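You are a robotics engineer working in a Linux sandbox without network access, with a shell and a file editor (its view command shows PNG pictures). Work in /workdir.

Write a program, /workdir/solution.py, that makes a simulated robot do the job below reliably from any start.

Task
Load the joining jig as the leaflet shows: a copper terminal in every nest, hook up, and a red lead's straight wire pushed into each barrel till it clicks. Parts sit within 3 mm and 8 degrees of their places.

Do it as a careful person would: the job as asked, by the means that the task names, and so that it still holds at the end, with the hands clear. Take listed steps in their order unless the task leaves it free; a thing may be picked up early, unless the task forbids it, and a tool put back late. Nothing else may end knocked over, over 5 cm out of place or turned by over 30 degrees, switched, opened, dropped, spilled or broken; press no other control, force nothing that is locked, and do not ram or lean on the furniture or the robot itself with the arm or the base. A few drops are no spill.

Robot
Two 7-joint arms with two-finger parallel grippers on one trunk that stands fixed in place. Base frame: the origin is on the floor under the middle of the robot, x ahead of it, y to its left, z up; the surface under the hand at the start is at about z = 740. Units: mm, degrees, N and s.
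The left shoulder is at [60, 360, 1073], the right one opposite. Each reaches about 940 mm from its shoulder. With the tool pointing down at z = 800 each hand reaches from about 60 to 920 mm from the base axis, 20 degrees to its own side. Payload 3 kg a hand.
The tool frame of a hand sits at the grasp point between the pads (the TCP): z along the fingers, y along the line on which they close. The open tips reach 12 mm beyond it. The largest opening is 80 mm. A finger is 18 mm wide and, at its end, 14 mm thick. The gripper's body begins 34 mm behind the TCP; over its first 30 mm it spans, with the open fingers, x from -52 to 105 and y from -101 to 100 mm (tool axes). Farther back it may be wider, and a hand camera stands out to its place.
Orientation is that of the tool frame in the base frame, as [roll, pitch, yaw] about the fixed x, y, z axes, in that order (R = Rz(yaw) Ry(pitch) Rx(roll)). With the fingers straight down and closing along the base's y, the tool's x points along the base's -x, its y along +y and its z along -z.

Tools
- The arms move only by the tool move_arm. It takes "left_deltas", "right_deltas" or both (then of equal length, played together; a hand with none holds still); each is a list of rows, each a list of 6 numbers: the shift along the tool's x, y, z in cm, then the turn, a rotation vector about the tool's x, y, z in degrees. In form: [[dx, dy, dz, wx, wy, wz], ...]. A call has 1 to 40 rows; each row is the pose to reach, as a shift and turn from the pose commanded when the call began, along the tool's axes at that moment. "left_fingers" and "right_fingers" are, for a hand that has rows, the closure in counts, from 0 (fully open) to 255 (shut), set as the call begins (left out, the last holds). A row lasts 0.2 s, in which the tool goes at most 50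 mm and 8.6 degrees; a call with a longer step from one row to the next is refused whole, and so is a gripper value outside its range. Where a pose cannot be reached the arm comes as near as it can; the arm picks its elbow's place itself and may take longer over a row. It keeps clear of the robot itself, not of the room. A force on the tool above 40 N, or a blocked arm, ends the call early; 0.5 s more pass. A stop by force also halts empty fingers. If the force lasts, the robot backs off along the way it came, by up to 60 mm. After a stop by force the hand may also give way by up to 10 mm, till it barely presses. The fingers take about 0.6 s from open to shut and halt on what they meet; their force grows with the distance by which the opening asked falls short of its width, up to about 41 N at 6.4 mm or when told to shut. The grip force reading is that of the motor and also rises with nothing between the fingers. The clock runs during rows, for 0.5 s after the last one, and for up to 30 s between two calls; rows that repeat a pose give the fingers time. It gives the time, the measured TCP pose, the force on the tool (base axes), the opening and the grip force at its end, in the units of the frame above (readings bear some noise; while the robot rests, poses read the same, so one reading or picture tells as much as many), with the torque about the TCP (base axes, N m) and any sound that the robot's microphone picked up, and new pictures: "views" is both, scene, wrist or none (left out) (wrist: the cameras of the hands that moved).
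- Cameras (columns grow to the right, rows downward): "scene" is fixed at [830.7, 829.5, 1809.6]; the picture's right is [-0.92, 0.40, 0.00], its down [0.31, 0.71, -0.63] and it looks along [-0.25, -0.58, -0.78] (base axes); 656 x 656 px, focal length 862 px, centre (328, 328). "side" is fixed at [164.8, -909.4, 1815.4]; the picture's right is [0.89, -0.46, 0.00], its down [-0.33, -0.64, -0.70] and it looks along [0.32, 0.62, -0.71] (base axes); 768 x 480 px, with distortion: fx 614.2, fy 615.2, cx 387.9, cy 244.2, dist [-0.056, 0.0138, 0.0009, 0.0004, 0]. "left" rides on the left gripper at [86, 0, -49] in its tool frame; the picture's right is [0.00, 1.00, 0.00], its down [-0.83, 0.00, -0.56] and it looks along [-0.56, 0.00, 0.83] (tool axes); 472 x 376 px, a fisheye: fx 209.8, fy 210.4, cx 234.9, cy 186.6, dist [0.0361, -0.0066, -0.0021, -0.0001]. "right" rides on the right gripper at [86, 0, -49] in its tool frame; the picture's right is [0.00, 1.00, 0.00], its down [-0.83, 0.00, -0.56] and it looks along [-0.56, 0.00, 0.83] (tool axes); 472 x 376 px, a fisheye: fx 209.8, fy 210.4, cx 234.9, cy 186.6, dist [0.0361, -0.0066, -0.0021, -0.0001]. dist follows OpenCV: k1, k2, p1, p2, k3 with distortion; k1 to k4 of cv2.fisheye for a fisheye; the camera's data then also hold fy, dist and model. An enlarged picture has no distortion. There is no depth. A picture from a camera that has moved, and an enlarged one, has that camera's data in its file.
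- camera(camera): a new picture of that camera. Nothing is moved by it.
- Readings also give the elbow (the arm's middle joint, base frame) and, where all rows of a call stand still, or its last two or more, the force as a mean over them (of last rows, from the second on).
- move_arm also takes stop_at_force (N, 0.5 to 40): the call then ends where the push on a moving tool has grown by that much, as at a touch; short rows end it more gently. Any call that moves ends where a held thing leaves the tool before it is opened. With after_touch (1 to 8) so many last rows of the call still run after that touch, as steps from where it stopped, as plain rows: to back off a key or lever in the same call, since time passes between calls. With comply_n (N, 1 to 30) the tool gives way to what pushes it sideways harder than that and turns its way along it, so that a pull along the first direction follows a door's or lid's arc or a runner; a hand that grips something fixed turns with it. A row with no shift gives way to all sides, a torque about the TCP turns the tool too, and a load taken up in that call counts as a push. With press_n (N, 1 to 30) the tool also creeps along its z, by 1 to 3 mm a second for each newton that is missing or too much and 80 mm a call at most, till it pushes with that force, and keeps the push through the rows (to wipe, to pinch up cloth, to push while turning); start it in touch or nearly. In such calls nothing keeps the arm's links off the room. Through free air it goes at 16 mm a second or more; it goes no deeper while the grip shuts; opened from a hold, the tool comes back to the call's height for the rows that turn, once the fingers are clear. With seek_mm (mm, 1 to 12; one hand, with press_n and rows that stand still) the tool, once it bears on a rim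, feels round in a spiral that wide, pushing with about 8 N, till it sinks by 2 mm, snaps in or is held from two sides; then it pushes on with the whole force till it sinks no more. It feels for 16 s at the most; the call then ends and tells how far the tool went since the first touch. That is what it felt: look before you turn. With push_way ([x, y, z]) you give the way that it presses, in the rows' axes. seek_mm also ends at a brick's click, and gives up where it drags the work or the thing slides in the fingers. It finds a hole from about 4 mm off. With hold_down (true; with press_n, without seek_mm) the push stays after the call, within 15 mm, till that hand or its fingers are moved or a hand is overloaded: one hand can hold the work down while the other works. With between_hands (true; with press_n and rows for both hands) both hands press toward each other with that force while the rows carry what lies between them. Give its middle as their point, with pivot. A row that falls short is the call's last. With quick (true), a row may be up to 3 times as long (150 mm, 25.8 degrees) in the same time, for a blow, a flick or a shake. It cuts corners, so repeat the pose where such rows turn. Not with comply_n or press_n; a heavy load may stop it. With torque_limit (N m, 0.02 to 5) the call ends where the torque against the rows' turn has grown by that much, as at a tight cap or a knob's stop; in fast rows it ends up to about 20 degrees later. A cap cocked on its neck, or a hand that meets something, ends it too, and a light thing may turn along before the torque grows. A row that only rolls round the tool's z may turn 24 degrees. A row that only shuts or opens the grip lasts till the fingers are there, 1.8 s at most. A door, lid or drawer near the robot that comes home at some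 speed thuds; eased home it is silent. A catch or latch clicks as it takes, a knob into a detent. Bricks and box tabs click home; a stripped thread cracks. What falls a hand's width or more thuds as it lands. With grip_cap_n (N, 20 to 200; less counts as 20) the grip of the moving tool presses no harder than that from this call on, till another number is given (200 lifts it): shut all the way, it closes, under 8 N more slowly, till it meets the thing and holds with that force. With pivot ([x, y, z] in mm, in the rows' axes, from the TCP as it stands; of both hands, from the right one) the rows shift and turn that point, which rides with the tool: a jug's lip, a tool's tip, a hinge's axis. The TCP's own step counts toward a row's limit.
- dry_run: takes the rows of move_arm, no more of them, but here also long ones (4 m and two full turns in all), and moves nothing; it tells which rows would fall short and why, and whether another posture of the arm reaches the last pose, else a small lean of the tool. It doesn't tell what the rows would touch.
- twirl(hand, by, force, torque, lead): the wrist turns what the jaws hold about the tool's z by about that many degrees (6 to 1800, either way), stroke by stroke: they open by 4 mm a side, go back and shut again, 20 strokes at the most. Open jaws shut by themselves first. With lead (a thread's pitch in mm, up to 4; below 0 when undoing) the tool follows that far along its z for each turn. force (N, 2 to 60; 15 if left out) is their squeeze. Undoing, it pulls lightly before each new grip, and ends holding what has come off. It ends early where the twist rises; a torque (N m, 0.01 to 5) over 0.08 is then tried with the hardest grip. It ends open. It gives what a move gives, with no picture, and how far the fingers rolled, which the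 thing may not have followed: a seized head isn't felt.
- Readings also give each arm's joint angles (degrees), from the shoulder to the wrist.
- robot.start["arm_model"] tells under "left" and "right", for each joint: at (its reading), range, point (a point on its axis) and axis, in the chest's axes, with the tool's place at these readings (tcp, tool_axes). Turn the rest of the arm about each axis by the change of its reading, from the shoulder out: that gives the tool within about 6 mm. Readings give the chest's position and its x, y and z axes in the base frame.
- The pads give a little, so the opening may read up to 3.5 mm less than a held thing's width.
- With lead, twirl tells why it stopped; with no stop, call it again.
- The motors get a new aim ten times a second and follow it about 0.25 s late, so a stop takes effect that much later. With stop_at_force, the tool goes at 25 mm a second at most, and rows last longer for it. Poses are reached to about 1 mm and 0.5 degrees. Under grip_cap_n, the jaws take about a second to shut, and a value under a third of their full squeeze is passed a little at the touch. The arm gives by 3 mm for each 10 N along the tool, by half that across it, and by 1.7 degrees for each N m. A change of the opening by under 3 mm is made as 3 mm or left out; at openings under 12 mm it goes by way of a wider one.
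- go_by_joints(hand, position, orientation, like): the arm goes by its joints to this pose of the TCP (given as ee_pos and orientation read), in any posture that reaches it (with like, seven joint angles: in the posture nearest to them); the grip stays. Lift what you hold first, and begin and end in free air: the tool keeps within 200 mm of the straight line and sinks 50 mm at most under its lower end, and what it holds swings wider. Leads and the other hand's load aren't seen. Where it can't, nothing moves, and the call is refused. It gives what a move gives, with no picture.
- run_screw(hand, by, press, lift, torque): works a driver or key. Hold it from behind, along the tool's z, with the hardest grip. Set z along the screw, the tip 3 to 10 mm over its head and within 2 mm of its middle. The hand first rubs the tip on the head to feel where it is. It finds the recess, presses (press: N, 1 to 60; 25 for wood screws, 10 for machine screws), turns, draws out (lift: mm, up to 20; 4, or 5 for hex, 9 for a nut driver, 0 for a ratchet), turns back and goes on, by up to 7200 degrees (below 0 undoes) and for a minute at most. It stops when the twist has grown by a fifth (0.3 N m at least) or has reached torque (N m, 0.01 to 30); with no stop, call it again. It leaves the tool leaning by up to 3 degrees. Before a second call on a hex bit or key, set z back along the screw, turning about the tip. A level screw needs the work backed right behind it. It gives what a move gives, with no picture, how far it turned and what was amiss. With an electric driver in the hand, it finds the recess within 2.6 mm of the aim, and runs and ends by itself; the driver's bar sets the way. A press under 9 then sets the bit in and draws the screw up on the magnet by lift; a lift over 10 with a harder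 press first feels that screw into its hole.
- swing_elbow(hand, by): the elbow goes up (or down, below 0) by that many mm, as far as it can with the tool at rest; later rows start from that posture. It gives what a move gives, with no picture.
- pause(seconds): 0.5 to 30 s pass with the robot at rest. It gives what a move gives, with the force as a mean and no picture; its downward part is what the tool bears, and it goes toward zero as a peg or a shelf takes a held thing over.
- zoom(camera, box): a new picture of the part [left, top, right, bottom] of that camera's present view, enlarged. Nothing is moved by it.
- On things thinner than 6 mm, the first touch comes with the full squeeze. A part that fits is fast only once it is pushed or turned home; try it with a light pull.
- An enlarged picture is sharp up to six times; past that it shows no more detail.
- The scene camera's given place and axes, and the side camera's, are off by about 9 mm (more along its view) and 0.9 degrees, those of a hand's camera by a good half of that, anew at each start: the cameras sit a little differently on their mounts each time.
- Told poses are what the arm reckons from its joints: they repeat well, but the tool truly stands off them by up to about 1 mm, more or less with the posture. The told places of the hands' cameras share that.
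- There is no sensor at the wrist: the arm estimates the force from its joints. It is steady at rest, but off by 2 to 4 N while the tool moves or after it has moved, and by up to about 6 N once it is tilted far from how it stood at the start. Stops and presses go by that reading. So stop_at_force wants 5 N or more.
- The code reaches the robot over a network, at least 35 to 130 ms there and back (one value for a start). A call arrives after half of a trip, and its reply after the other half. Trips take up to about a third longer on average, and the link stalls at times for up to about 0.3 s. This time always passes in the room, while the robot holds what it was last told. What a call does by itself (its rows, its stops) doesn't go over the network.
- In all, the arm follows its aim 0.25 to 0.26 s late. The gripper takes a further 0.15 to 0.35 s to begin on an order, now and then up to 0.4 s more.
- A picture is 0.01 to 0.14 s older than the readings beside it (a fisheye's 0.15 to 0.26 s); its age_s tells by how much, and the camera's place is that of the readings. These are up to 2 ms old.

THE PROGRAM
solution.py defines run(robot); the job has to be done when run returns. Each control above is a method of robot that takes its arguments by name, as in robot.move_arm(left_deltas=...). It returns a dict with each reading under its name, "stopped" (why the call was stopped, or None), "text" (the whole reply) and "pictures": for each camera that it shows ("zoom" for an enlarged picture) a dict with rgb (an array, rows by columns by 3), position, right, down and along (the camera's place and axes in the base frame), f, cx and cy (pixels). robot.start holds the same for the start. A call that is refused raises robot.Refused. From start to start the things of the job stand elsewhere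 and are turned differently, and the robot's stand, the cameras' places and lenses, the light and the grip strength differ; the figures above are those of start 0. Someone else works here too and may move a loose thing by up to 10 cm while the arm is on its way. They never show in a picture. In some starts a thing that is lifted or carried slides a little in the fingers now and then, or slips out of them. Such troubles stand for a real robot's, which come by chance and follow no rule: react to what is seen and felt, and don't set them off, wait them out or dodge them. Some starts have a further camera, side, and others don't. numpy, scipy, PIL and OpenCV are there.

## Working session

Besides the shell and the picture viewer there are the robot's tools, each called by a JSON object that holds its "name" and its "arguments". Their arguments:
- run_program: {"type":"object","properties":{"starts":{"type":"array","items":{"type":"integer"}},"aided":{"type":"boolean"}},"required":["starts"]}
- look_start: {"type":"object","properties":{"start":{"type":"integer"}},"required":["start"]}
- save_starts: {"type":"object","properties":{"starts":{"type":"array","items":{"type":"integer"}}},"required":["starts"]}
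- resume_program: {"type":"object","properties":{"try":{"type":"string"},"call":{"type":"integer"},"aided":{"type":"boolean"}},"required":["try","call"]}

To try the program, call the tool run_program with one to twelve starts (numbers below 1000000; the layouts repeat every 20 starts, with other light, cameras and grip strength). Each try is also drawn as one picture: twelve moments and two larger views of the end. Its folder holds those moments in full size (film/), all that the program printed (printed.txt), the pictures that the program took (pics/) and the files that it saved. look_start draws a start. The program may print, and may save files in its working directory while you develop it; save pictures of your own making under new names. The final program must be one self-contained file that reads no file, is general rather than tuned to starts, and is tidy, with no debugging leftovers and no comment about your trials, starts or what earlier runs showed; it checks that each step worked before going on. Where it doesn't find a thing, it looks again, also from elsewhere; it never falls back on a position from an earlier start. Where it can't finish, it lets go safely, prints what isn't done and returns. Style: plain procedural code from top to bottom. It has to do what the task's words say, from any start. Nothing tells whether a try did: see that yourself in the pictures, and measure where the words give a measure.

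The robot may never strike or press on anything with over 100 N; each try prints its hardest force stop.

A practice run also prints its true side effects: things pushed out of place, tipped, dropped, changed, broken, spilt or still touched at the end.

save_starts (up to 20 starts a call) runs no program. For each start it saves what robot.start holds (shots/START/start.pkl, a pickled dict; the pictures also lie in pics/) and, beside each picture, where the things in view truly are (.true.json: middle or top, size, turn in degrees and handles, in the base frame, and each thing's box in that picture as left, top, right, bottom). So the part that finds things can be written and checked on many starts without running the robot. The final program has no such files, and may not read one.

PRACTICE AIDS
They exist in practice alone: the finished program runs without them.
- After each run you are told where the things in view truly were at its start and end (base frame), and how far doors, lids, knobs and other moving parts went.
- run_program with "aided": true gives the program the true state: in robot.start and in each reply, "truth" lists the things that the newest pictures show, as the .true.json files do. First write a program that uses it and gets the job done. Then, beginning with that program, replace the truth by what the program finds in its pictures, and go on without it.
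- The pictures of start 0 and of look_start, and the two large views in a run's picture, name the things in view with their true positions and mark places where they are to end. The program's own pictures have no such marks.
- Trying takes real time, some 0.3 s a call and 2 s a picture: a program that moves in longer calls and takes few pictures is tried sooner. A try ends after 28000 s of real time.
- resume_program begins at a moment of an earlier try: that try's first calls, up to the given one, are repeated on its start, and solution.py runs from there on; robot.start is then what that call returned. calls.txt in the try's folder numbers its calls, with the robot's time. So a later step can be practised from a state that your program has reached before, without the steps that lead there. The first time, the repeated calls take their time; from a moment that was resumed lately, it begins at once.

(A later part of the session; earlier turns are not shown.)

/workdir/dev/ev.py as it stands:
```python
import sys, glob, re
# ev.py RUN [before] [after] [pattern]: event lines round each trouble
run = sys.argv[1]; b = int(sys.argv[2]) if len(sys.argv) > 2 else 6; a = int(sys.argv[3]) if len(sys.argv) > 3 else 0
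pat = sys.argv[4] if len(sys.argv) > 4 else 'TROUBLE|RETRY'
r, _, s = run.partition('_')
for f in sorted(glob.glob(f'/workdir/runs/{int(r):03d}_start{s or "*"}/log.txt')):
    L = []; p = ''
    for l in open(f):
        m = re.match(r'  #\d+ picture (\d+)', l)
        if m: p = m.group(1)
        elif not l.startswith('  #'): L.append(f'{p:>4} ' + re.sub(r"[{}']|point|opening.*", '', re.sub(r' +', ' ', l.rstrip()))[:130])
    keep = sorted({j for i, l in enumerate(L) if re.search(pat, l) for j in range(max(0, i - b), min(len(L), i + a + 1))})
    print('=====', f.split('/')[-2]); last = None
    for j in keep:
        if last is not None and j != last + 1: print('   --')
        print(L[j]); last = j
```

View /workdir/v/a.png

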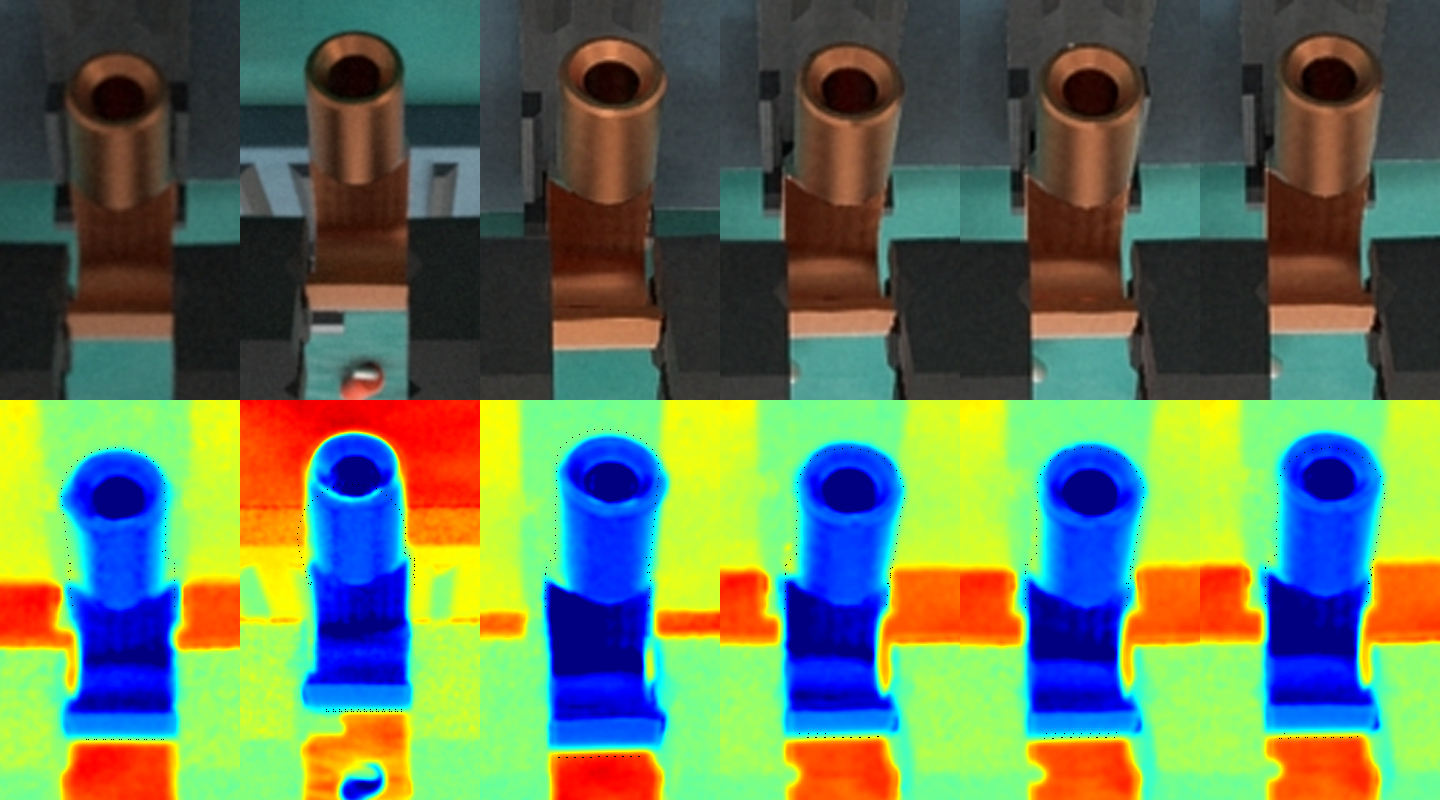

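```bash
cd /workdir && awk '/picture 73$/,/picture 74$/' runs/014_start24/log.txt | cut -c1-190; awk '/picture 79$/,/picture 80$/' runs/014_start25/log.txt | cut -c1-190;  awk '/picture 62$/,/picture 65$/' runs/014_start37/log.txt | cut -c1-190; awk '/picture 87$/,/picture 89$/' runs/014_start22/log.txt | cut -c1-190 | tail -9; python3 dev/ev.py 14_22 0 16 slipped
```

```text
  #249 picture 73
sight_part lead [-0.04  0.13  0.08 -2.12 -0.13 -4.96] roll -5.0 0.9 0.95
  #250 t=345 r n=2 to [ 667.6 -439.3  773.1   -8.5   -0.     0. ] err [ 0.5  0.6 -1.3  0.2  0.3  0.1] F [0.9, 0.9, -1.7] w 24.9 0.1 J [-14  39   7 111  -8  31   6]  
  #251 t=347 r n=4 to [ 667.6 -439.3  756.1   -8.5   -0.     0. ] err [ 0.3  0.8 -1.5  0.2  0.3 -0. ] F [-0.2, 1.2, 0.0] w 24.9 0.0 J [-14  41   6 110  -8  29   6] {'stop_at_force': 9} 
  #252 t=348 r n=1 to [ 667.6 -439.3  756.1   -8.5   -0.     0. ] err [ 0.4  0.9 -1.4  0.2  0.3  0.1] F [-0.2, 1.3, 0.2] w 12.2 24.1 J [-14  41   6 110  -8  29   6] {'right_fingers': 255} 
  #253 t=353 r n=19 to [594.4   0.4 781.6   0.    0.7   0.1] err [-0.6 -0.4  0.4  0.1  0.4  0.2] F [1.3, -1.1, -1.8] w 12.2 24.0 J [ 22  42  12 104 -12  36  41]  
  #254 picture 74
  #268 picture 79
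sight_part lead [ 0.59  0.36  0.09 -1.13 -0.15 -2.15] roll -2.1 0.93 0.96
  #269 t=363 r n=2 to [ 630.1 -308.1  773.2   24.    -0.     0. ] err [-0.3  0.2 -2.   0.  -0.   0.4] F [0.0, -0.4, -0.4] w 24.6 0.0 J [  2  34   3 121  -4  26 -16]  
  #270 t=365 r n=4 to [ 630.1 -308.1  756.2   24.    -0.     0. ] err [-0.2  0.6 -1.2  0.  -0.   0.3] F [-0.6, -0.1, -1.5] w 24.6 0.2 J [  2  36   3 120  -4  24 -16] {'stop_at_force': 9} 
  #271 t=366 r n=1 to [ 630.1 -308.1  756.2   24.    -0.     0. ] err [-0.3  0.6 -1.3  0.  -0.   0.4] F [-0.6, -0.1, -1.5] w 12.1 42.5 J [  2  36   3 120  -4  24 -16] {'right_fingers': 255} 
  #272 t=370 r n=18 to [544.  109.4 781.8  -0.1   0.4   0.4] err [ 0.1 -0.  -0.6 -0.   0.1  0.2] F [-1.4, -0.3, 0.3] w 12.1 41.5 J [42 45  2 96 -1 38 45]  
  #273 picture 80
  #207 picture 62
sight_part terminal [-2.09 -0.55  0.05  0.12 -0.12  0.03] roll 0.0 0.96 0.96
  #208 t=272 l n=2 to [785.2 169.7 777.   19.8 -10.    0. ] err [ 0.2 -0.3  0.4 -0.1 -0.2  0.1] F [-1.0, 0.4, 0.7] w 24.6 0.1 J [16 55 -1 81 -9 36 42]  
  #209 t=274 l n=4 to [785.2 169.7 760.   19.8 -10.    0. ] err [ 0.1  0.1  0.5 -0.1 -0.2  0.1] F [0.5, -0.6, 1.0] w 24.6 0.0 J [16 57 -1 80 -9 35 42] {'stop_at_force': 9} 
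  #210 t=275 l n=1 to [785.2 169.7 760.   19.8 -10.    0. ] err [ 0.2  0.   0.5 -0.1 -0.2  0.1] F [0.5, -0.6, 1.0] w 11.4 22.6 J [16 57 -1 80 -9 35 42] {'left_fingers': 255} 
  #211 t=280 l n=20 to [ 611.2 -179.6  788.8   -0.1  -10.     0.1] err [-0.7  0.6 -0.9  0.1 -0.1  0.3] F [0.3, 0.4, -0.2] w 11.4 23.3 J [ 43  59   4  72 -15  44  55]  
  #212 picture 63
held terminal [ 0.25  0.18  1.64  0.15 12.74  0.25] 0.77
TROUBLE terminal 8 the terminal has moved in the fingers (call 212)
  #213 t=281 l n=4 to [ 611.1 -179.5  818.6   -0.1  -10.     0.1] err [ 0.3  0.  -0.8  0.1 -0.1  0.3] F [0.0, -1.0, -0.5] w 11.4 23.2 J [ 43  56   4  73 -15  46  55]  
  #214 t=283 l n=5 to [ 459.3 -159.2  796.4   -0.4  -21.    -0.2] err [-0.4  0.1 -1.2 -0.  -0.1  0. ] F [-1.0, -0.6, 0.2] w 11.4 23.4 J [ 63  39 -10 110 -30  22  82]  
  #215 picture 64
held terminal [ 0.18 -0.2  -0.36 -0.19 -4.93 -0.88] 0.85
  #216 t=284 l n=2 to [ 459.4 -159.2  796.7   -0.1  -17.7    0.6] err [-0.2 -0.5 -1.  -0.1 -0.3  0.3] F [0.0, -0.9, -0.3] w 11.4 23.4 J [ 59  39  -6 108 -27  25  78]  
  #217 picture 65
  #296 t=392 l n=4 to [ 615.3 -229.8  806.     0.2   -9.6   -0.2] err [ 1.  -1.8 -0.2 -0.3  0.1  0.2] F [0.1, -1.0, -0.5] w 21.6 0.1 J [ 56  70 -17  50  10  56  46]  
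  #297 picture 88
local_jig 8 [-0.66 -0.48  0.55 -0.14  0.08 -0.16] 0.98
sits terminal 8 [-0.22  0.23 -0.18 -0.41 -1.09 -0.39] 0.71 0.91
PLAN lead 1 right [ 621. -465.  747.  -36.   -0.    0.] direct {'point': (0, 0, 0), 'turn': 0, 'pitch': 0, 'roll': 0, 'opening': 24.5}
  #298 t=396 l n=19 to [ 380.   480.  1000.2    0.     0.     0. ] err [ 3.  -1.9  3.1 -0.2  0.1 -0. ] F [0.6, -0.4, -1.3] w 21.6 0.1 J [ 23 -42 -44 158 -33  59   5]  
  #299 t=397 l n=2 to [ 380.   480.  1000.2    0.     0.     0. ] err [ 0.4  0.4  0.6 -0.2 -0.   0.2] F [0.1, -0.7, -0.6] w 21.6 0.1 J [ 22 -42 -44 159 -33  59   5]  
  #300 t=400 r n=9 to [ 620.6 -465.4  786.5  -35.6   -0.     0. ] err [-0.  -0.9 -0.1 -0.2  0.2 -0.2] F [0.0, -1.6, 1.0] w 24.9 0.0 J [  3  32 -13 121  15  28  15] {'right_fingers': 177} 
  #301 picture 89
===== 014_start22
  59 TROUBLE terminal 6 the part slipped out of the fingers (call 194)
  60 local_jig 0 [ 0.19 -0.17 0.63 -0.03 0.09 0.06] 0.98
  60 sits terminal 0 [ 0.85 0.15 -0.02 0.68 -1.94 3.68] 0.79 0.91
  60 sits lead 0 [-0.61 0.24 0.26 0.36 -1.59 -1.68] 0.95 0.94
  63 recognise terminal [642. 166.3 745.3 -11.6 -0.1 -0.1] 0.99 0.99
  65 surveyed 11 loose, lost 0
  65 PLAN terminal 6 left [642. 166. 745. -12. -0. -0.] direct : (9.6, 0, 4.5), turn: 0, pitch: 0, roll: 0, 
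  66 sight_part terminal [-0.26 0.46 0.06 -0.17 -0.17 -0.06] roll -0.2 1.0 0.96
  67 held terminal [ 0.31 -0.11 0.08 0.58 -1.81 0.16] 0.88
  67 held tight terminal [-0.02 -0.27 0.33 0.11 -0.03 -0.16] 0.96
  67 local_jig 6 [-0.42 -0.8 0.36 -0.03 0.04 -0.05] 0.94
  67 bed_down 0.13
  67 wall at 1.33 drop 1.2
  68 local_jig 6 [-0.45 -0.49 0.03 -0.03 0.08 -0.03] 0.96
  68 sits terminal 6 [ 0.17 0.11 0.02 -0.83 -3.59 -1.65] 0.75 0.92
  68 TROUBLE terminal 6 the terminal does not sit right in station 7 (call 222)
  69 local_jig 5 [-0.19 -0.13 0.12 -0.02 -0.02 0.04] 0.97
   --
  71 TROUBLE terminal 7 the part slipped out of the fingers (call 235)
  72 local_jig 0 [-0.22 -0.75 0.85 0.21 0.12 0.04] 0.98
  72 sits terminal 0 [ 0.69 0.13 -0. 0.65 -1.9 3.13] 0.79 0.91
  72 sits lead 0 [-0.54 0.25 0.29 0.48 -2.31 -2.28] 0.93 0.93
  75 recognise terminal [536. 227. 745. 8.3 -0.1 -0. ] 0.99 0.99
  77 recognise terminal [ 791.6 614.8 745.2 -174.8 0. 0. ] 0.57 0.05
  79 unknown [791.8 588.4 746.2]
  79 surveyed 11 loose, lost 0
  79 PLAN terminal 7 left [ 792. 615. 745. -175. 0. 0.] direct : (9.6, 0, 4.5), turn: 0, pitch: 0, roll: 0, 
  80 sight_part terminal [-3.12 3.11 -0. -2.67 0. -0.01] roll 0.0 0.07 0.53
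  80 PLAN terminal 7 left [536. 227. 745. 8. -0. -0.] direct : (9.6, 0, 4.5), turn: 0, pitch: 0, roll: 0, 
  81 sight_part terminal [ 0.34 -1.99 0.05 -0.31 -0.15 -0.08] roll -0.1 1.0 0.96
  82 held terminal [ 0.16 -0.19 -0.24 -0.08 -1.81 -0.26] 0.91
  82 held tight terminal [-0.01 -0.24 -0.04 0.01 -0.02 -0.07] 0.9
  82 local_jig 7 [-0.53 -0.98 0.75 -0.07 0.02 -0.08] 0.95
  82 bed_down 2.65
  82 wall at 2.1 drop -0.6
```

```bash
cd /workdir && cat > /tmp/r.py <<'EOF'
import re,glob,numpy as np
A=[];B=[]
for f in glob.glob('runs/01[34]_start*/log.txt'):
    L=open(f).read().split('\n')
    for i,l in enumerate(L):
        if l.startswith('sight_part') and i+2<len(L) and 'stop_at_force' in L[i+2] and 'STOP' not in L[i+2] and 'err' in L[i+1]:
            g=lambda s:np.array(re.search(r'err \[([^\]]*)\]',s).group(1).split(),float)
            A.append(g(L[i+1]));B.append(g(L[i+2]))
A=np.array(A);B=np.array(B);print(len(A))
for k in range(6): 
    g=(A[:,k]@B[:,k])/(A[:,k]@A[:,k]); print(k,'gain',g.round(2),'rms',np.sqrt((B[:,k]**2).mean()).round(2),'->',(B[:,k]-g*A[:,k]).std().round(2),'max',abs(B[:,k]).max(),abs(B[:,k]-g*A[:,k]).max().round(2))
EOF
python3 /tmp/r.py; grep -h '^sits' runs/014_*/log.txt | sed 's/[][]//g' | awk '{k=$2; n[k]++; for(i=4;i<=9;i++){v=$i; if(!(k,i) in mn || v<mn[k,i])mn[k,i]=v; if(!((k,i) in mx) || v>mx[k,i])mx[k,i]=v} if(!(k in s)||$10<s[k])s[k]=$10; if(!(k in m)||$11<m[k])m[k]=$11} END{for(k in n){printf "%s n=%d ",k,n[k]; for(i=4;i<=9;i++)printf "[%.1f %.1f] ",mn[k,i],mx[k,i]; print s[k],m[k]}}'
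```

```text
201
0 gain 0.7 rms 0.49 -> 0.33 max 1.8 1.01
1 gain 0.74 rms 0.44 -> 0.3 max 1.3 0.93
2 gain 0.67 rms 0.49 -> 0.34 max 1.5 1.06
3 gain 0.98 rms 0.18 -> 0.03 max 0.5 0.1
4 gain 0.97 rms 0.21 -> 0.04 max 0.8 0.11
5 gain 0.98 rms 0.17 -> 0.03 max 0.6 0.1
terminal n=153 [-0.2 2.0] [-0.6 0.6] [-0.3 0.2] [-2.4 2.0] [-4.9 -0.4] [-3.5 4.0] 0.63 0.87
lead n=118 [-1.4 -0.1] [-0.4 0.7] [-0.2 0.6] [-1.5 1.2] [-3.7 0.9] [-5.5 4.6] 0.69 0.81
```

```bash
cd /workdir; wc -l src/* ; cat src/10_shapes.py src/20_motion.py
```

```text
  192 src/10_shapes.py
  201 src/20_motion.py
  223 src/30_vision.py
  172 src/40_setup.py
  263 src/50_parts.py
  188 src/60_plan.py
  336 src/70_job.py
   37 src/dev.py
 1612 total
"""Load the joining jig: a copper terminal in every nest and a red lead clicked into each barrel.

Lengths are in mm, angles in degrees, forces in N, and poses are 4 x 4 matrices in the base frame.
A hand's frame sits at its TCP with x ahead (away from its camera) and z up the fingers.
The jig's frame sits in the middle of its plate's top, with x from the rails to the nests.
A part's frame lies on its long axis, with x as it will point in the jig.
A shape is a list of convex pieces, each given by its corners.
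"""
import math
from itertools import product
from types import SimpleNamespace

import cv2
import numpy as np
from numpy.linalg import inv, norm
from scipy.optimize import least_squares
from scipy.spatial.transform import Rotation


class Trouble(Exception):
    """A step did not work out and the situation has to be looked at again."""


# ---------------------------------------------------------------- poses

def pose(x=0.0, y=0.0, z=0.0, yaw=0.0, pitch=0.0, roll=0.0):
    cy, sy, cp, sp, cr, sr = (f(math.radians(a)) for a in (yaw, pitch, roll) for f in (math.cos, math.sin))
    return np.array([[cy * cp, cy * sp * sr - sy * cr, cy * sp * cr + sy * sr, x],
                     [sy * cp, sy * sp * sr + cy * cr, sy * sp * cr - cy * sr, y],
                     [-sp, cp * sr, cp * cr, z],
                     [0.0, 0.0, 0.0, 1.0]])


def numbers(T):
    """The x, y, z, yaw, pitch and roll of a pose."""
    angles = (math.atan2(T[1, 0], T[0, 0]), math.atan2(-T[2, 0], math.hypot(T[2, 1], T[2, 2])),
              math.atan2(T[2, 1], T[2, 2]))
    return np.array([*T[:3, 3], *map(math.degrees, angles)])


def apply(T, points):
    return np.asarray(points, float) @ T[:3, :3].T + T[:3, 3]


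def raised(T, height):
    return pose(z=height) @ T


def along(T, way, distance):
    return pose(*(distance * way)) @ T


def levelled(T):
    return pose(*numbers(T)[:4])


def with_roll(T, roll):
    return pose(*numbers(T)[:5], roll)


def difference(A, B):
    """The distance and the angle between two poses."""
    cosine = (np.trace(A[:3, :3].T @ B[:3, :3]) - 1) / 2
    return norm(A[:3, 3] - B[:3, 3]), math.degrees(math.acos(np.clip(cosine, -1, 1)))


def is_near(A, B, distance, angle):
    return bool(np.less(difference(A, B), (distance, angle)).all())


def wrapped(angle, middle=0.0):
    return (angle - middle + 180) % 360 - 180 + middle


# ---------------------------------------------------------------- shapes

def block(xs, ys, zs):
    return np.array(list(product(xs, ys, zs)), float)


def prism_x(xs, section):
    return np.array([(x, y, z) for x in xs for y, z in section], float)


def prism_y(ys, section):
    return np.array([(x, y, z) for y in ys for x, z in section], float)


def turned(profile, sides=20):
    """A body of revolution about x, from (x, radius) pairs."""
    around = (np.arange(sides) + 0.5) * 2 * np.pi / sides
    return np.array([(x, r * math.cos(a), r * math.sin(a)) for x, r in profile for a in around])


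def terminal_shape():
    barrel = turned([(-20.4, 4.7), (-20.1, 5.0), (-6.8, 5.0)])
    neck = np.vstack([turned([(-6.8, 4.9)], 8), block([0.6], (-6, 6), (-5, -3.5))])
    plates = [block((0.6, 13.4), (-6, 6), (-5, -3.5)), block((8.4, 13.4), (-6, 6), (7.5, 9))]
    arc = np.radians(np.linspace(-90, 90, 7))
    hook = [prism_y((-6, 6), [(13.4 + r * math.cos(a), 2 + r * math.sin(a)) for r in (7, 5.5) for a in arc[k:k + 2]])
            for k in range(6)]
    return [barrel, neck] + plates + hook


def sleeve_shape():
    end = [(16.14, 5.43), (14.24, 6.4), (11.58, 6.43), (6.84, 6.13)]
    return [turned(end), turned([(-x, r) for x, r in end]), turned([(-6.84, 6.13), (6.84, 6.13)])]


def wire_shape(radius):
    """The straight wire ahead of the sleeve and the bent tail behind it."""
    bend = pose(-20.16, -2.85)
    rings = [turned([(-16.1, radius)], 12)]
    rings += [apply(bend @ pose(yaw=angle) @ pose(-run, 2.85), turned([(0, radius)], 12))
              for angle, run in ((0, 0), (26, 0), (52, 0), (78, 0), (78, 7.64))]
    straight = turned([(16.1, radius), (32.14, radius), (33.34, 0.64)], 12)
    return [straight] + [np.vstack(rings[k:k + 2]) for k in range(5)]


def station_shape():
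    """The faces of a station's lip, floor, walls and rails that look upward or inward.

    The outer upright faces are left out, as they take on the colour of the plate.
    """
    pieces = [prism_y((-9, 9), [(1.5, 3.68), (3.74, 3.68), (4.59, 1.47)]),
              block((4.59, 29.93), (-8.96, 8.96), [1.47]), block((29.93, 46.28), (-6.41, 6.41), [1.47]),
              prism_y((-9, 9), [(46.28, 6.53), (46.28, 10), (47.8, 11.6), (49.98, 11.6)])]
    for s in (1, -1):
        pieces += [prism_x((-51.08, -4.05), [(s * 3.19, 0), (s * 6.17, 3.01)]),
                   prism_x((-51.08, -4.05), [(s * 6.17, 3.01), (s * 8.24, 3.01)]),
                   prism_x((5.9, 17.97), [(s * 2.6, 1.47), (s * 4.88, 3.83), (s * 6.93, 3.83)]),
                   prism_x((29.93, 46.28), [(s * 6.41, 1.47), (s * 7.57, 6.53), (s * 9.06, 6.53)])]
    return pieces


def hand_shape(opening):
    """The two fingers and the body of a gripper."""
    section = [(0, -TIP), (14, -TIP), (26, 15), (26, 34), (0, 34)]
    fingers = [prism_x((-9, 9), [(s * (opening / 2 + y), z) for y, z in section]) for s in (1, -1)]
    return fingers + [block((-27, 27), (-101, 101), (34, 60))]


def grid(xs, ys, zs, spacing):
    """Points on the faces of a box."""
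    axes = [np.linspace(a, b, int((b - a) / spacing) + 2) for a, b in (xs, ys, zs)]
    points = np.array(list(product(*axes)))
    return points[((points == points[0]) | (points == points[-1])).any(axis=1)]


TIP = 12.4
TABLE_HEIGHT = 740.0
PLATE_HALF = (56.6, 201.4)
PLATE_THICKNESS = 10.0
STATIONS = [160.0 - 40.0 * k for k in range(9)]
EASEL_HALF_WIDTH, EASEL_HEIGHT, EASEL_DEPTH = 212.0, 260.0, 154.0

PLATE = [block((-PLATE_HALF[0], PLATE_HALF[0]), (y, y + PLATE_HALF[1] / 5), [0])
         for y in np.arange(-5, 5) * PLATE_HALF[1] / 5]
FITTINGS = [piece + (0, y, 0) for y in STATIONS for piece in station_shape()]
EASEL = [prism_y((y, y + EASEL_HALF_WIDTH / 2), [(t * EASEL_DEPTH, t * EASEL_HEIGHT) for t in (k / 4, (k + 1) / 4)])
         for y in np.arange(-2, 2) * EASEL_HALF_WIDTH / 2 for k in range(4)]

FINGER_POINTS = np.vstack([grid((-9, 9), (0, 14.5), (-TIP, 0), 4), grid((-9, 9), (0, 20), (0, 10), 6),
                           grid((-10, 10), (0, 27), (10, 34), 8)])
BODY_POINTS = np.vstack([grid((-31, 31), (-105, 105), (30, 100), 9), grid((28, 57), (-22, 22), (41, 100), 9),
                         grid((-113, -70), (-20, 20), (31, 75), 8), grid((-60, 60), (-60, 60), (100, 300), 25)])

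# For each kind of part: its coloured body, its bare wires, its seat in a station, and the (pitch, roll)
# in which it can lie on a flat top.
TERMINAL = SimpleNamespace(name='terminal', body=terminal_shape(), wires=[], seat=pose(25.4, 0, 6.47),
                           rests=[(0, 0), (-2.7, 90), (-2.7, -90), (-7.9, 180)])
LEAD = SimpleNamespace(name='lead', body=sleeve_shape(), wires=wire_shape(1.95), seat=pose(-16.15, 0, 6.45),
                       rests=[(0, 0)])
KINDS = (TERMINAL, LEAD)

# The shiny wire mirrors the ground with its lower side, so only a band along its top shows.
WIRE_GLINT = [piece + (0, 0, 0.65) for piece in wire_shape(1.55)]
GLINT_ROLL = 2.0


def corners(kind, T):
    return apply(T, np.vstack(kind.body + kind.wires))


def resting(kind, T, floor):
    """The pose moved up or down till the part's lowest corner is at the height of the floor."""
    return raised(T, floor - corners(kind, T)[:, 2].min())


def seat(jig, kind, station):
    return jig @ pose(y=STATIONS[station]) @ kind.seat


# ---------------------------------------------------------------- room and reach

HANDS = ('left', 'right')
SIDE = {'left': 1, 'right': -1}
OTHER = {'left': 'right', 'right': 'left'}
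TOOL = np.diag([-1.0, 1.0, -1.0, 1.0])
MAP_CORNER, MAP_SIZE = np.array([150.0, -850.0]), (1100, 1700)
WRIST_REACH = 712.0
PART_HEIGHT = 15.0


def paint(heights, points, margin=0):
    """Raise the height map to the top of these points, over their footprint."""
    cells = np.round(points[:, :2] - MAP_CORNER).astype(np.int32)
    low = np.maximum(cells.min(axis=0) - margin, 0)
    high = np.maximum(cells.max(axis=0) + margin + 1, 0)
    window = heights[low[0]:high[0], low[1]:high[1]]
    if window.size:
        footprint = np.zeros(window.shape, np.uint8)
        hull = cv2.convexHull((cells - low)[:, ::-1].copy())
        cv2.fillConvexPoly(footprint, hull, 1)
        footprint = cv2.dilate(footprint, np.ones((2 * margin + 1, 2 * margin + 1), np.uint8))
        window[footprint > 0] = np.maximum(window[footprint > 0], points[:, 2].max())


def fixed_heights(S):
    """The height map of the table, the jig's plate and the easel, with a margin round the easel."""
    heights = np.full(MAP_SIZE, S.table, np.float32)
    if S.jig is not None:
        paint(heights, apply(S.jig, np.vstack(PLATE)), 1)
    if S.easel is not None:
        x, y = np.ogrid[:MAP_SIZE[0], :MAP_SIZE[1]]
        ahead, aside = (row[0] * (x + MAP_CORNER[0]) + row[1] * (y + MAP_CORNER[1]) + row[3] for row in inv(S.easel)[:2])
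        slope = np.clip((ahead + 4) / EASEL_DEPTH, 0, 1) * EASEL_HEIGHT
        heights = np.maximum(heights, S.table + slope * (abs(aside) < EASEL_HALF_WIDTH + 10)).astype(np.float32)
    return heights


def seated_parts(S):
    return [(kind, seat(S.jig, kind, station)) for kind in KINDS for station in S.loaded[kind.name]]


def height_map(S, without=None, fittings=True):
    heights = S.heights.copy()
    if fittings and S.jig is not None:
        for piece in FITTINGS:
            paint(heights, apply(S.jig, piece))
    for kind, T in seated_parts(S) + [(part.kind, part.pose) for part in S.loose if part is not without]:
        for piece in [np.vstack(kind.body)] + kind.wires:
            paint(heights, apply(T, piece), 2)
    return heights


def hand_points(opening):
    finger = FINGER_POINTS + (0, opening / 2, 0)
    return np.vstack([finger, finger * (1, -1, 1), BODY_POINTS])


def clearance(heights, points, T):
    """How far the points, carried by the pose, are above what is under them."""
    world = apply(T, points)
    cells = np.clip(np.round(world[:, :2] - MAP_CORNER).astype(int), 0, np.array(MAP_SIZE) - 1)
    return (world[:, 2] - heights[cells[:, 0], cells[:, 1]]).min()


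def arm_numbers(S, hand, T):
    """The numbers of a hand's pose, with its yaw on the branch that the wrist can turn to, and the wrist's turn."""
    values = numbers(T)
    ray = T[:3, 3] - S.shoulder[hand]
    middle = math.degrees(math.atan2(ray[1], ray[0])) - 45 * SIDE[hand]
    values[3] = wrapped(values[3], middle)
    return values, values[3] - middle


def spare_reach(S, hand, T):
    """How much farther the arm could stretch at this pose; below zero where it is out of reach."""
    ray = T[:3, 3] + 207 * T[:3, 2] - S.shoulder[hand]
    along = ray @ T[:3, 2]
    across = math.sqrt(max(ray @ ray - along ** 2, 0))
    if abs(arm_numbers(S, hand, T)[1]) > 150 or T[0, 3] < 300 or across < 300:
        return -100.0
    if any(is_near(T, goal, 20, 15) for goal in S.unreached[hand]):
        return -100.0
    return WRIST_REACH - math.hypot(across - 88, along)


# ---------------------------------------------------------------- moving

def told(S, hand):
    roll, pitch, yaw = S.reply[hand + '_orientation']
    return pose(*S.reply[hand + '_ee_pos'], yaw, pitch, roll) @ TOOL


def width(S, hand):
    return S.reply[hand + '_width']


def force(S, hand):
    return np.array(S.reply[hand + '_ft_force'], float)


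def waypoints(S, hand, start, goal, step):
    a, b = arm_numbers(S, hand, start)[0], arm_numbers(S, hand, goal)[0]
    count = math.ceil(max(norm(b[:3] - a[:3]) / step, norm(b[3:] - a[3:]) / 7, 1))
    return [pose(*(a + (b - a) * k / count)) for k in range(1, count + 1)]


def move(S, hand, goals, step=45.0, opening=None, **options):
    """Lead the hand straight from goal to goal, with a short rest at each. False if it was stopped short."""
    path = []
    for goal in goals:
        path += waypoints(S, hand, path[-1] if path else S.aim[hand], goal, step) + [goal]
    path = path or [S.aim[hand]]
    if opening is not None:
        options[hand + '_fingers'] = int(np.clip(round(255 * (1 - opening / 80)), 0, 255))
    for first in range(0, len(path), 24):
        batch = path[first:first + 24]
        shifts = [TOOL @ inv(S.aim[hand]) @ T @ TOOL for T in batch]
        rows = [[*map(float, D[:3, 3] / 10), *map(float, Rotation.from_matrix(D[:3, :3]).as_rotvec(degrees=True))]
                for D in shifts]
        S.reply = S.robot.move_arm(**{hand + '_deltas': rows}, **options)
        S.clicked = S.clicked or any(word in str(S.reply.get('heard', '')) for word in ('snap', 'click'))
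        stopped = S.reply['stopped'] or 'out of reach' in S.reply['text']
        S.aim[hand] = told(S, hand) if stopped else batch[-1]
        dev_move(S, hand, batch, options)  #DEV
        if S.held and width(S, hand) < S.held.width - 4:
            S.held, S.last_seen = None, told(S, hand)[:3, 3]
            raise Trouble('the part slipped out of the fingers')
        if stopped:
            return False
    return True


def lower(S, hand, goal, limit, step=3.0):
    """Lower the hand gently to the goal, or till it meets something. Gives the height left above the goal."""
    if not move(S, hand, [goal], step=step, stop_at_force=limit):
        S.aim[hand] = raised(goal, told(S, hand)[2, 3] - goal[2, 3])
    return told(S, hand)[2, 3] - goal[2, 3]


def route(S, hand, start, goal, heights, points):
    """Up, across and down from start to goal, as low as clears everything on the way."""
    level = max(T[2, 3] + 9 - clearance(heights, points, T) for T in [start] + waypoints(S, hand, start, goal, 10))
    rise, fall = level - start[2, 3], level - goal[2, 3]
    return [raised(start, rise)] * int(rise > 0) + [raised(goal, fall)] * int(fall > 0) + [goal]


def fly(S, hand, stops, opening=None):
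    """Move through free air by way of the stops. False if the arm does not get to the last one."""
    heights = np.maximum(height_map(S), S.table + PART_HEIGHT)
    points = hand_points(max(width(S, hand), opening or 0))
    if S.held:
        points = np.vstack([points, corners(S.held.kind, S.held.pose)])
    goals = [S.aim[hand]]
    for stop in stops:
        goals += route(S, hand, goals[-1], stop, heights, points)
    if not move(S, hand, goals[1:], opening=opening):
        if norm(force(S, hand)) > 15:
            raise Trouble(f'the {hand} hand met something on its way')
        return False
    if not is_near(told(S, hand), stops[-1], 2.0, 1.0):
        S.aim[hand] = told(S, hand)
        move(S, hand, stops[-1:])
    # Joint friction leaves a chance error, so only a share of what is left is taken as a lasting offset.
    S.aim[hand] = pose(*(0.2 * (told(S, hand) - S.aim[hand])[:3, 3])) @ S.aim[hand]
    return is_near(told(S, hand), stops[-1], 3.0, 2.0)


def park(S, hand):
    """Take the hand to its own side and, if the arm has wound itself up, give it its first posture again."""
    place = pose(380, 480 * SIDE[hand], S.table + 260)
    if not fly(S, hand, [place]) or is_wound_up(S, hand):
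        fly(S, hand, [raised(S.aim[hand], max(place[2, 3] - S.aim[hand][2, 3], 0))])
        x, y, z, yaw, pitch, roll = map(float, numbers(place @ TOOL))
        try:
            S.reply = S.robot.go_by_joints(hand=hand, position=[x, y, z], orientation=[roll, pitch, yaw],
                                           like=S.robot.start[hand + '_joint angles'])
            S.aim[hand] = told(S, hand)
            dev_move(S, hand, [place], {'by_joints': 1})  #DEV
        except S.robot.Refused as refusal:
            raise Trouble(f'the {hand} arm could not be parked ({refusal})')
    S.working = None


def is_wound_up(S, hand):
    return max(abs(S.reply[hand + '_joint angles'][k]) for k in (0, 2, 4)) > 125


def travel(S, hand, goal, opening=None, via=()):
    """Bring the hand to a pose in free air, once the other hand is out of the way."""
    if S.working == OTHER[hand]:
        park(S, OTHER[hand])
    for afresh in (False, True):
        if afresh:
            park(S, hand)
        S.working = hand
        if fly(S, hand, [*via, goal], opening):
            return
    S.unreached[hand].append(goal)
    raise Trouble(f'the {hand} arm did not reach its goal')
```

```bash
cd /workdir; cat src/30_vision.py
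```

```text
# ---------------------------------------------------------------- pictures

WARM = -0.13


def camera_pose(picture):
    T = np.eye(4)
    axes = np.array([picture['right'], picture['down'], picture['along']], float).T
    T[:3, :3], T[:3, 3] = Rotation.from_matrix(axes).as_matrix(), picture['position']
    return T


def make_view(S, hand, picture):
    """A picture with its camera and its colour maps.

    'cool' is high on the table, lower on the jig's plate, zero on grey and below zero on copper and red.
    'flat' is the same without the shades of copper, whose steps would pass for an outline.
    'dull' is lowest on what is bright and grey, which shows bare wire on any ground.
    """
    rgb = cv2.GaussianBlur(picture['rgb'].astype(np.float32), (0, 0), 0.8)
    red, green, blue = cv2.split(rgb)
    cyan = (green + blue) / 2
    cool = (cyan - red) / (cyan + red + 10)
    return SimpleNamespace(
        hand=hand, grip=told(S, hand), opening=width(S, hand), told=camera_pose(picture),
        eye=camera_pose(picture) @ S.mount[hand], f=picture['f'], size=cool.shape, rgb=rgb,
        centre=np.array([picture['cx'], picture['cy']]) - 0.5, cool=cool, warm=cool < WARM,
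        flat=np.maximum(cool, -0.22), dull=abs(cool) - 0.2 * np.log(cyan + red + 20))


def zoom(S, hand, middle, half):
    """An enlarged, undistorted picture of a square in the hand camera's view."""
    size = np.array(S.lens[hand]['rgb'].shape[1::-1])
    half = min(half, size.min() / 2)
    middle = np.clip(middle, half, size - half)
    box = [float(v) for v in (*(middle - half), *(middle + half))]
    reply = S.robot.zoom(camera=hand, box=box)
    dev_picture(S, hand, reply['pictures']['zoom'], reply.get('truth'))  #DEV
    return make_view(S, hand, reply['pictures']['zoom'])


def look_wide(S, hand):
    lens = S.lens[hand]
    return zoom(S, hand, np.array([lens['cx'], lens['cy'] - 0.12 * lens['f']]), 0.66 * lens['f'])


def look_at(S, hand, point, radius):
    lens = S.lens[hand]
    ray = apply(inv(told(S, hand) @ S.bracket[hand] @ S.mount[hand]), point)
    off_axis = max(math.hypot(ray[0], ray[1]), 1e-6)
    angle = math.atan2(off_axis, ray[2])
    bent = angle * (1 + sum(k * angle ** (2 * n + 2) for n, k in enumerate(lens['dist'])))
    middle = np.array([lens['cx'], lens['cy']]) + lens['f'] * bent * ray[:2] / off_axis
    return zoom(S, hand, middle, lens['f'] * math.atan(radius / norm(ray)))


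def viewpoint(S, hand, point, yaw, distance, pitch=0.0):
    """The pose of the hand from which its camera has the point in the middle of its view."""
    T = pose(yaw=yaw, pitch=pitch)
    T[:3, 3] = point - apply(T @ S.bracket[hand], (0, 0, distance))
    return T


def project(view, points):
    """The pixels and the depths of points of the base frame."""
    local = (points - view.eye[:3, 3]) @ view.eye[:3, :3]
    return view.centre + view.f * local[..., :2] / np.maximum(local[..., 2:], 1.0), local[..., 2]


def on_plane(view, pixel, height):
    ray = view.eye[:3, :3] @ np.append((pixel - view.centre) / view.f, 1.0)
    return view.eye[:3, 3] + ray * (height - view.eye[2, 3]) / min(ray[2], -1e-3)


def pixels_per_mm(view, point):
    return view.f / max(project(view, point)[1], 20.0)


def hulls(view, shape, T):
    """For each piece in view, the corners on its outline and their pixels, in order."""
    found = []
    for piece in shape:
        pixels, depths = project(view, apply(T, piece))
        if depths.min() > 8 and (pixels.max(axis=0) > 0).all() and (pixels.min(axis=0) < view.size[::-1]).all():
            order = cv2.convexHull(pixels.astype(np.float32), returnPoints=False)[:, 0]
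            found.append((piece[order], pixels[order]))
    return found


def filled(view, polygons):
    mask = np.zeros(view.size, np.uint8)
    for _, pixels in polygons:
        cv2.fillConvexPoly(mask, np.round(pixels * 16).astype(np.int32), 1, shift=4)
    return mask > 0


def silhouette(view, shape, T):
    return filled(view, hulls(view, shape, T))


def grown(mask, radius):
    size = 2 * max(int(round(radius)), 1) + 1
    return cv2.dilate(mask.astype(np.uint8), cv2.getStructuringElement(cv2.MORPH_ELLIPSE, (size, size))) > 0


def hand_mask(view):
    return grown(silhouette(view, hand_shape(view.opening), view.grip), view.f / 130)


def parts_mask(view, parts, margin):
    mask = np.zeros(view.size, bool)
    for kind, T in parts:
        shown = silhouette(view, kind.body + kind.wires, T)
        if shown.any():
            mask |= grown(shown, 1 + margin * pixels_per_mm(view, T[:3, 3]))
    return mask


def held_parts(S, view):
    return [(S.held.kind, view.grip @ S.held.pose)] if S.held else []


# ---------------------------------------------------------------- fitting shapes to pictures

def outline(view, shape, T, hidden):
    """Points along the visible outline of a shape: where they are, their pixels and the outward normals."""
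    polygons = hulls(view, shape, T)
    if not polygons:
        return np.zeros((0, 3)), np.zeros((0, 2)), np.zeros((0, 2))
    a, pa = (np.vstack([polygon[k] for polygon in polygons]) for k in (0, 1))
    b, pb = (np.vstack([np.roll(polygon[k], -1, axis=0) for polygon in polygons]) for k in (0, 1))
    lengths = np.maximum(norm(pb - pa, axis=1), 1e-6)
    ends = np.cumsum(np.minimum(lengths, 1000))
    marks = np.arange(1.0, ends[-1], 3.0)
    edge = np.searchsorted(ends, marks)
    back = (ends[edge] - marks) / np.minimum(lengths[edge], 1000)
    points = apply(T, b[edge] + (a - b)[edge] * back[:, None])
    normals = ((pb - pa) / lengths[:, None])[edge][:, ::-1] * (1, -1)
    pixels = project(view, points)[0]
    keep = ((pixels > 5) & (pixels < np.array(view.size[::-1]) - 6)).all(axis=1)
    points, pixels, normals = points[keep], pixels[keep], normals[keep]
    column, row = np.round(pixels + 2 * normals).astype(int).T
    keep = ~(filled(view, polygons) | hidden)[row, column]
    return points[keep], pixels[keep], normals[keep]


def find_edges(image, pixels, normals, reach):
    """How far along each normal a map steps up, or a colour picture changes, and by how much."""
    offsets = np.arange(-math.ceil(reach) - 2.0, math.ceil(reach) + 2.1, 0.5)
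    profile = 0
    for aside in (-1.5, 0, 1.5):
        probes = (pixels + aside * normals[:, ::-1] * (-1, 1))[:, None] + normals[:, None] * offsets[:, None]
        profile += cv2.remap(image, probes.astype(np.float32), None, cv2.INTER_LINEAR, borderMode=cv2.BORDER_REPLICATE)
    if image.ndim == 3:
        steps, offsets = norm(profile[:, 4:] - profile[:, :-4], axis=2) / 3, offsets[2:-2]
    else:
        steps, offsets = (profile[:, 6:] - profile[:, :-6]) / 3, offsets[3:-3]
    before, here, after = steps[:, :-2], steps[:, 1:-1], steps[:, 2:]
    nearness = np.exp(-0.5 * (offsets[1:-1] / (0.7 * reach)) ** 2)
    merit = np.maximum(here, 0) * (here >= before) * (here >= after) * nearness
    best = np.arange(len(pixels)), merit.argmax(axis=1)
    curve = np.minimum(before[best] - 2 * here[best] + after[best], -1e-6)
    offset = offsets[1:-1][best[1]] + np.clip(0.25 * (before[best] - after[best]) / curve, -0.5, 0.5)
    return offset, here[best] * (merit[best] > 0)


def fit(sights, layers, start, frame, slack, reaches, shift=np.zeros(6)):
    """Move a thing from its start pose till its outline lies on the edges in the pictures.

    sights: (view, mask of what is hidden) pairs. layers: (shape, name of the map, contrast expected), the
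    nearer first. slack: how far the thing may be off along and about the frame's axes. reaches: how far
    edges are sought in each round. Gives the pose, its covariance and the share of the outline that was found.
    """
    stiffness = np.diag(1 / np.square(slack))
    T = frame @ pose(*shift) @ inv(frame) @ start
    for reach in reaches:
        normal_matrix, pull = stiffness.copy(), -stiffness @ shift
        local, found, sought = inv(frame @ pose(*shift)), 0, 0
        for view, hidden in sights:
            for shape, channel, contrast in layers:
                points, pixels, normals = outline(view, shape, T, hidden)
                if len(layers) > 1:
                    hidden = hidden | grown(silhouette(view, shape, T), 2)
                if len(points) == 0:
                    continue
                scale = view.f / project(view, points)[1]
                offset, step = find_edges(getattr(view, channel), pixels, normals, max(reach * np.median(scale), 2.0))
                miss = offset / scale
                noise = 0.15 + 0.4 / scale
                trust = np.clip(2 * step / contrast - 0.5, 0, 1)
                weight = trust / (1 + (miss / np.maximum(0.6 * reach, 1.5 * noise)) ** 2) ** 2 / noise ** 2 / (1 + scale)
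                outward = np.c_[normals, -((pixels - view.centre) * normals).sum(axis=1) / view.f]
                outward = outward @ (local @ view.eye)[:3, :3].T
                jacobian = np.c_[outward, np.radians(np.cross(apply(local, points), outward))[:, ::-1]]
                normal_matrix += jacobian.T @ (jacobian * weight[:, None])
                pull += jacobian.T @ (weight * miss)
                found += (trust * (abs(miss) < 0.25 + 2 * noise)).sum()
                sought += len(points)
        shift = shift + np.linalg.solve(normal_matrix, pull)
        T = frame @ pose(*shift) @ inv(frame) @ start
    dev_fit(sights, layers, T, found / max(sought, 20))  #DEV
    return SimpleNamespace(pose=T, shift=shift, covariance=inv(normal_matrix), support=found / max(sought, 20))


def layers_of(kind):
    return [(kind.body, 'cool', 0.15), (WIRE_GLINT, 'dull', 0.12)] if kind.wires else [(kind.body, 'flat', 0.15)]


PLATE_BY_COLOUR = [(PLATE, 'cool', 0.08)]
JIG_BY_COLOUR = [(FITTINGS, 'cool', 0.06)] + PLATE_BY_COLOUR
JIG_BY_EDGES = [(FITTINGS, 'rgb', 14.0), (PLATE, 'rgb', 14.0)]


def fit_jig(S, view, start, spot, slack, *stages):
    """Fit the jig in stages of (layers, reaches), turning about a spot in its own frame, with parts masked out."""
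    parts = seated_parts(S) + held_parts(S, view) + [(part.kind, part.pose) for part in S.loose]
    hidden = hand_mask(view) | parts_mask(view, parts, 1.2) | grown(view.warm, 2)
    found = SimpleNamespace(shift=np.zeros(6))
    for layers, reaches in stages:
        found = fit([(view, hidden)], layers, start, start @ pose(*spot), slack, reaches, found.shift)
    return found
```

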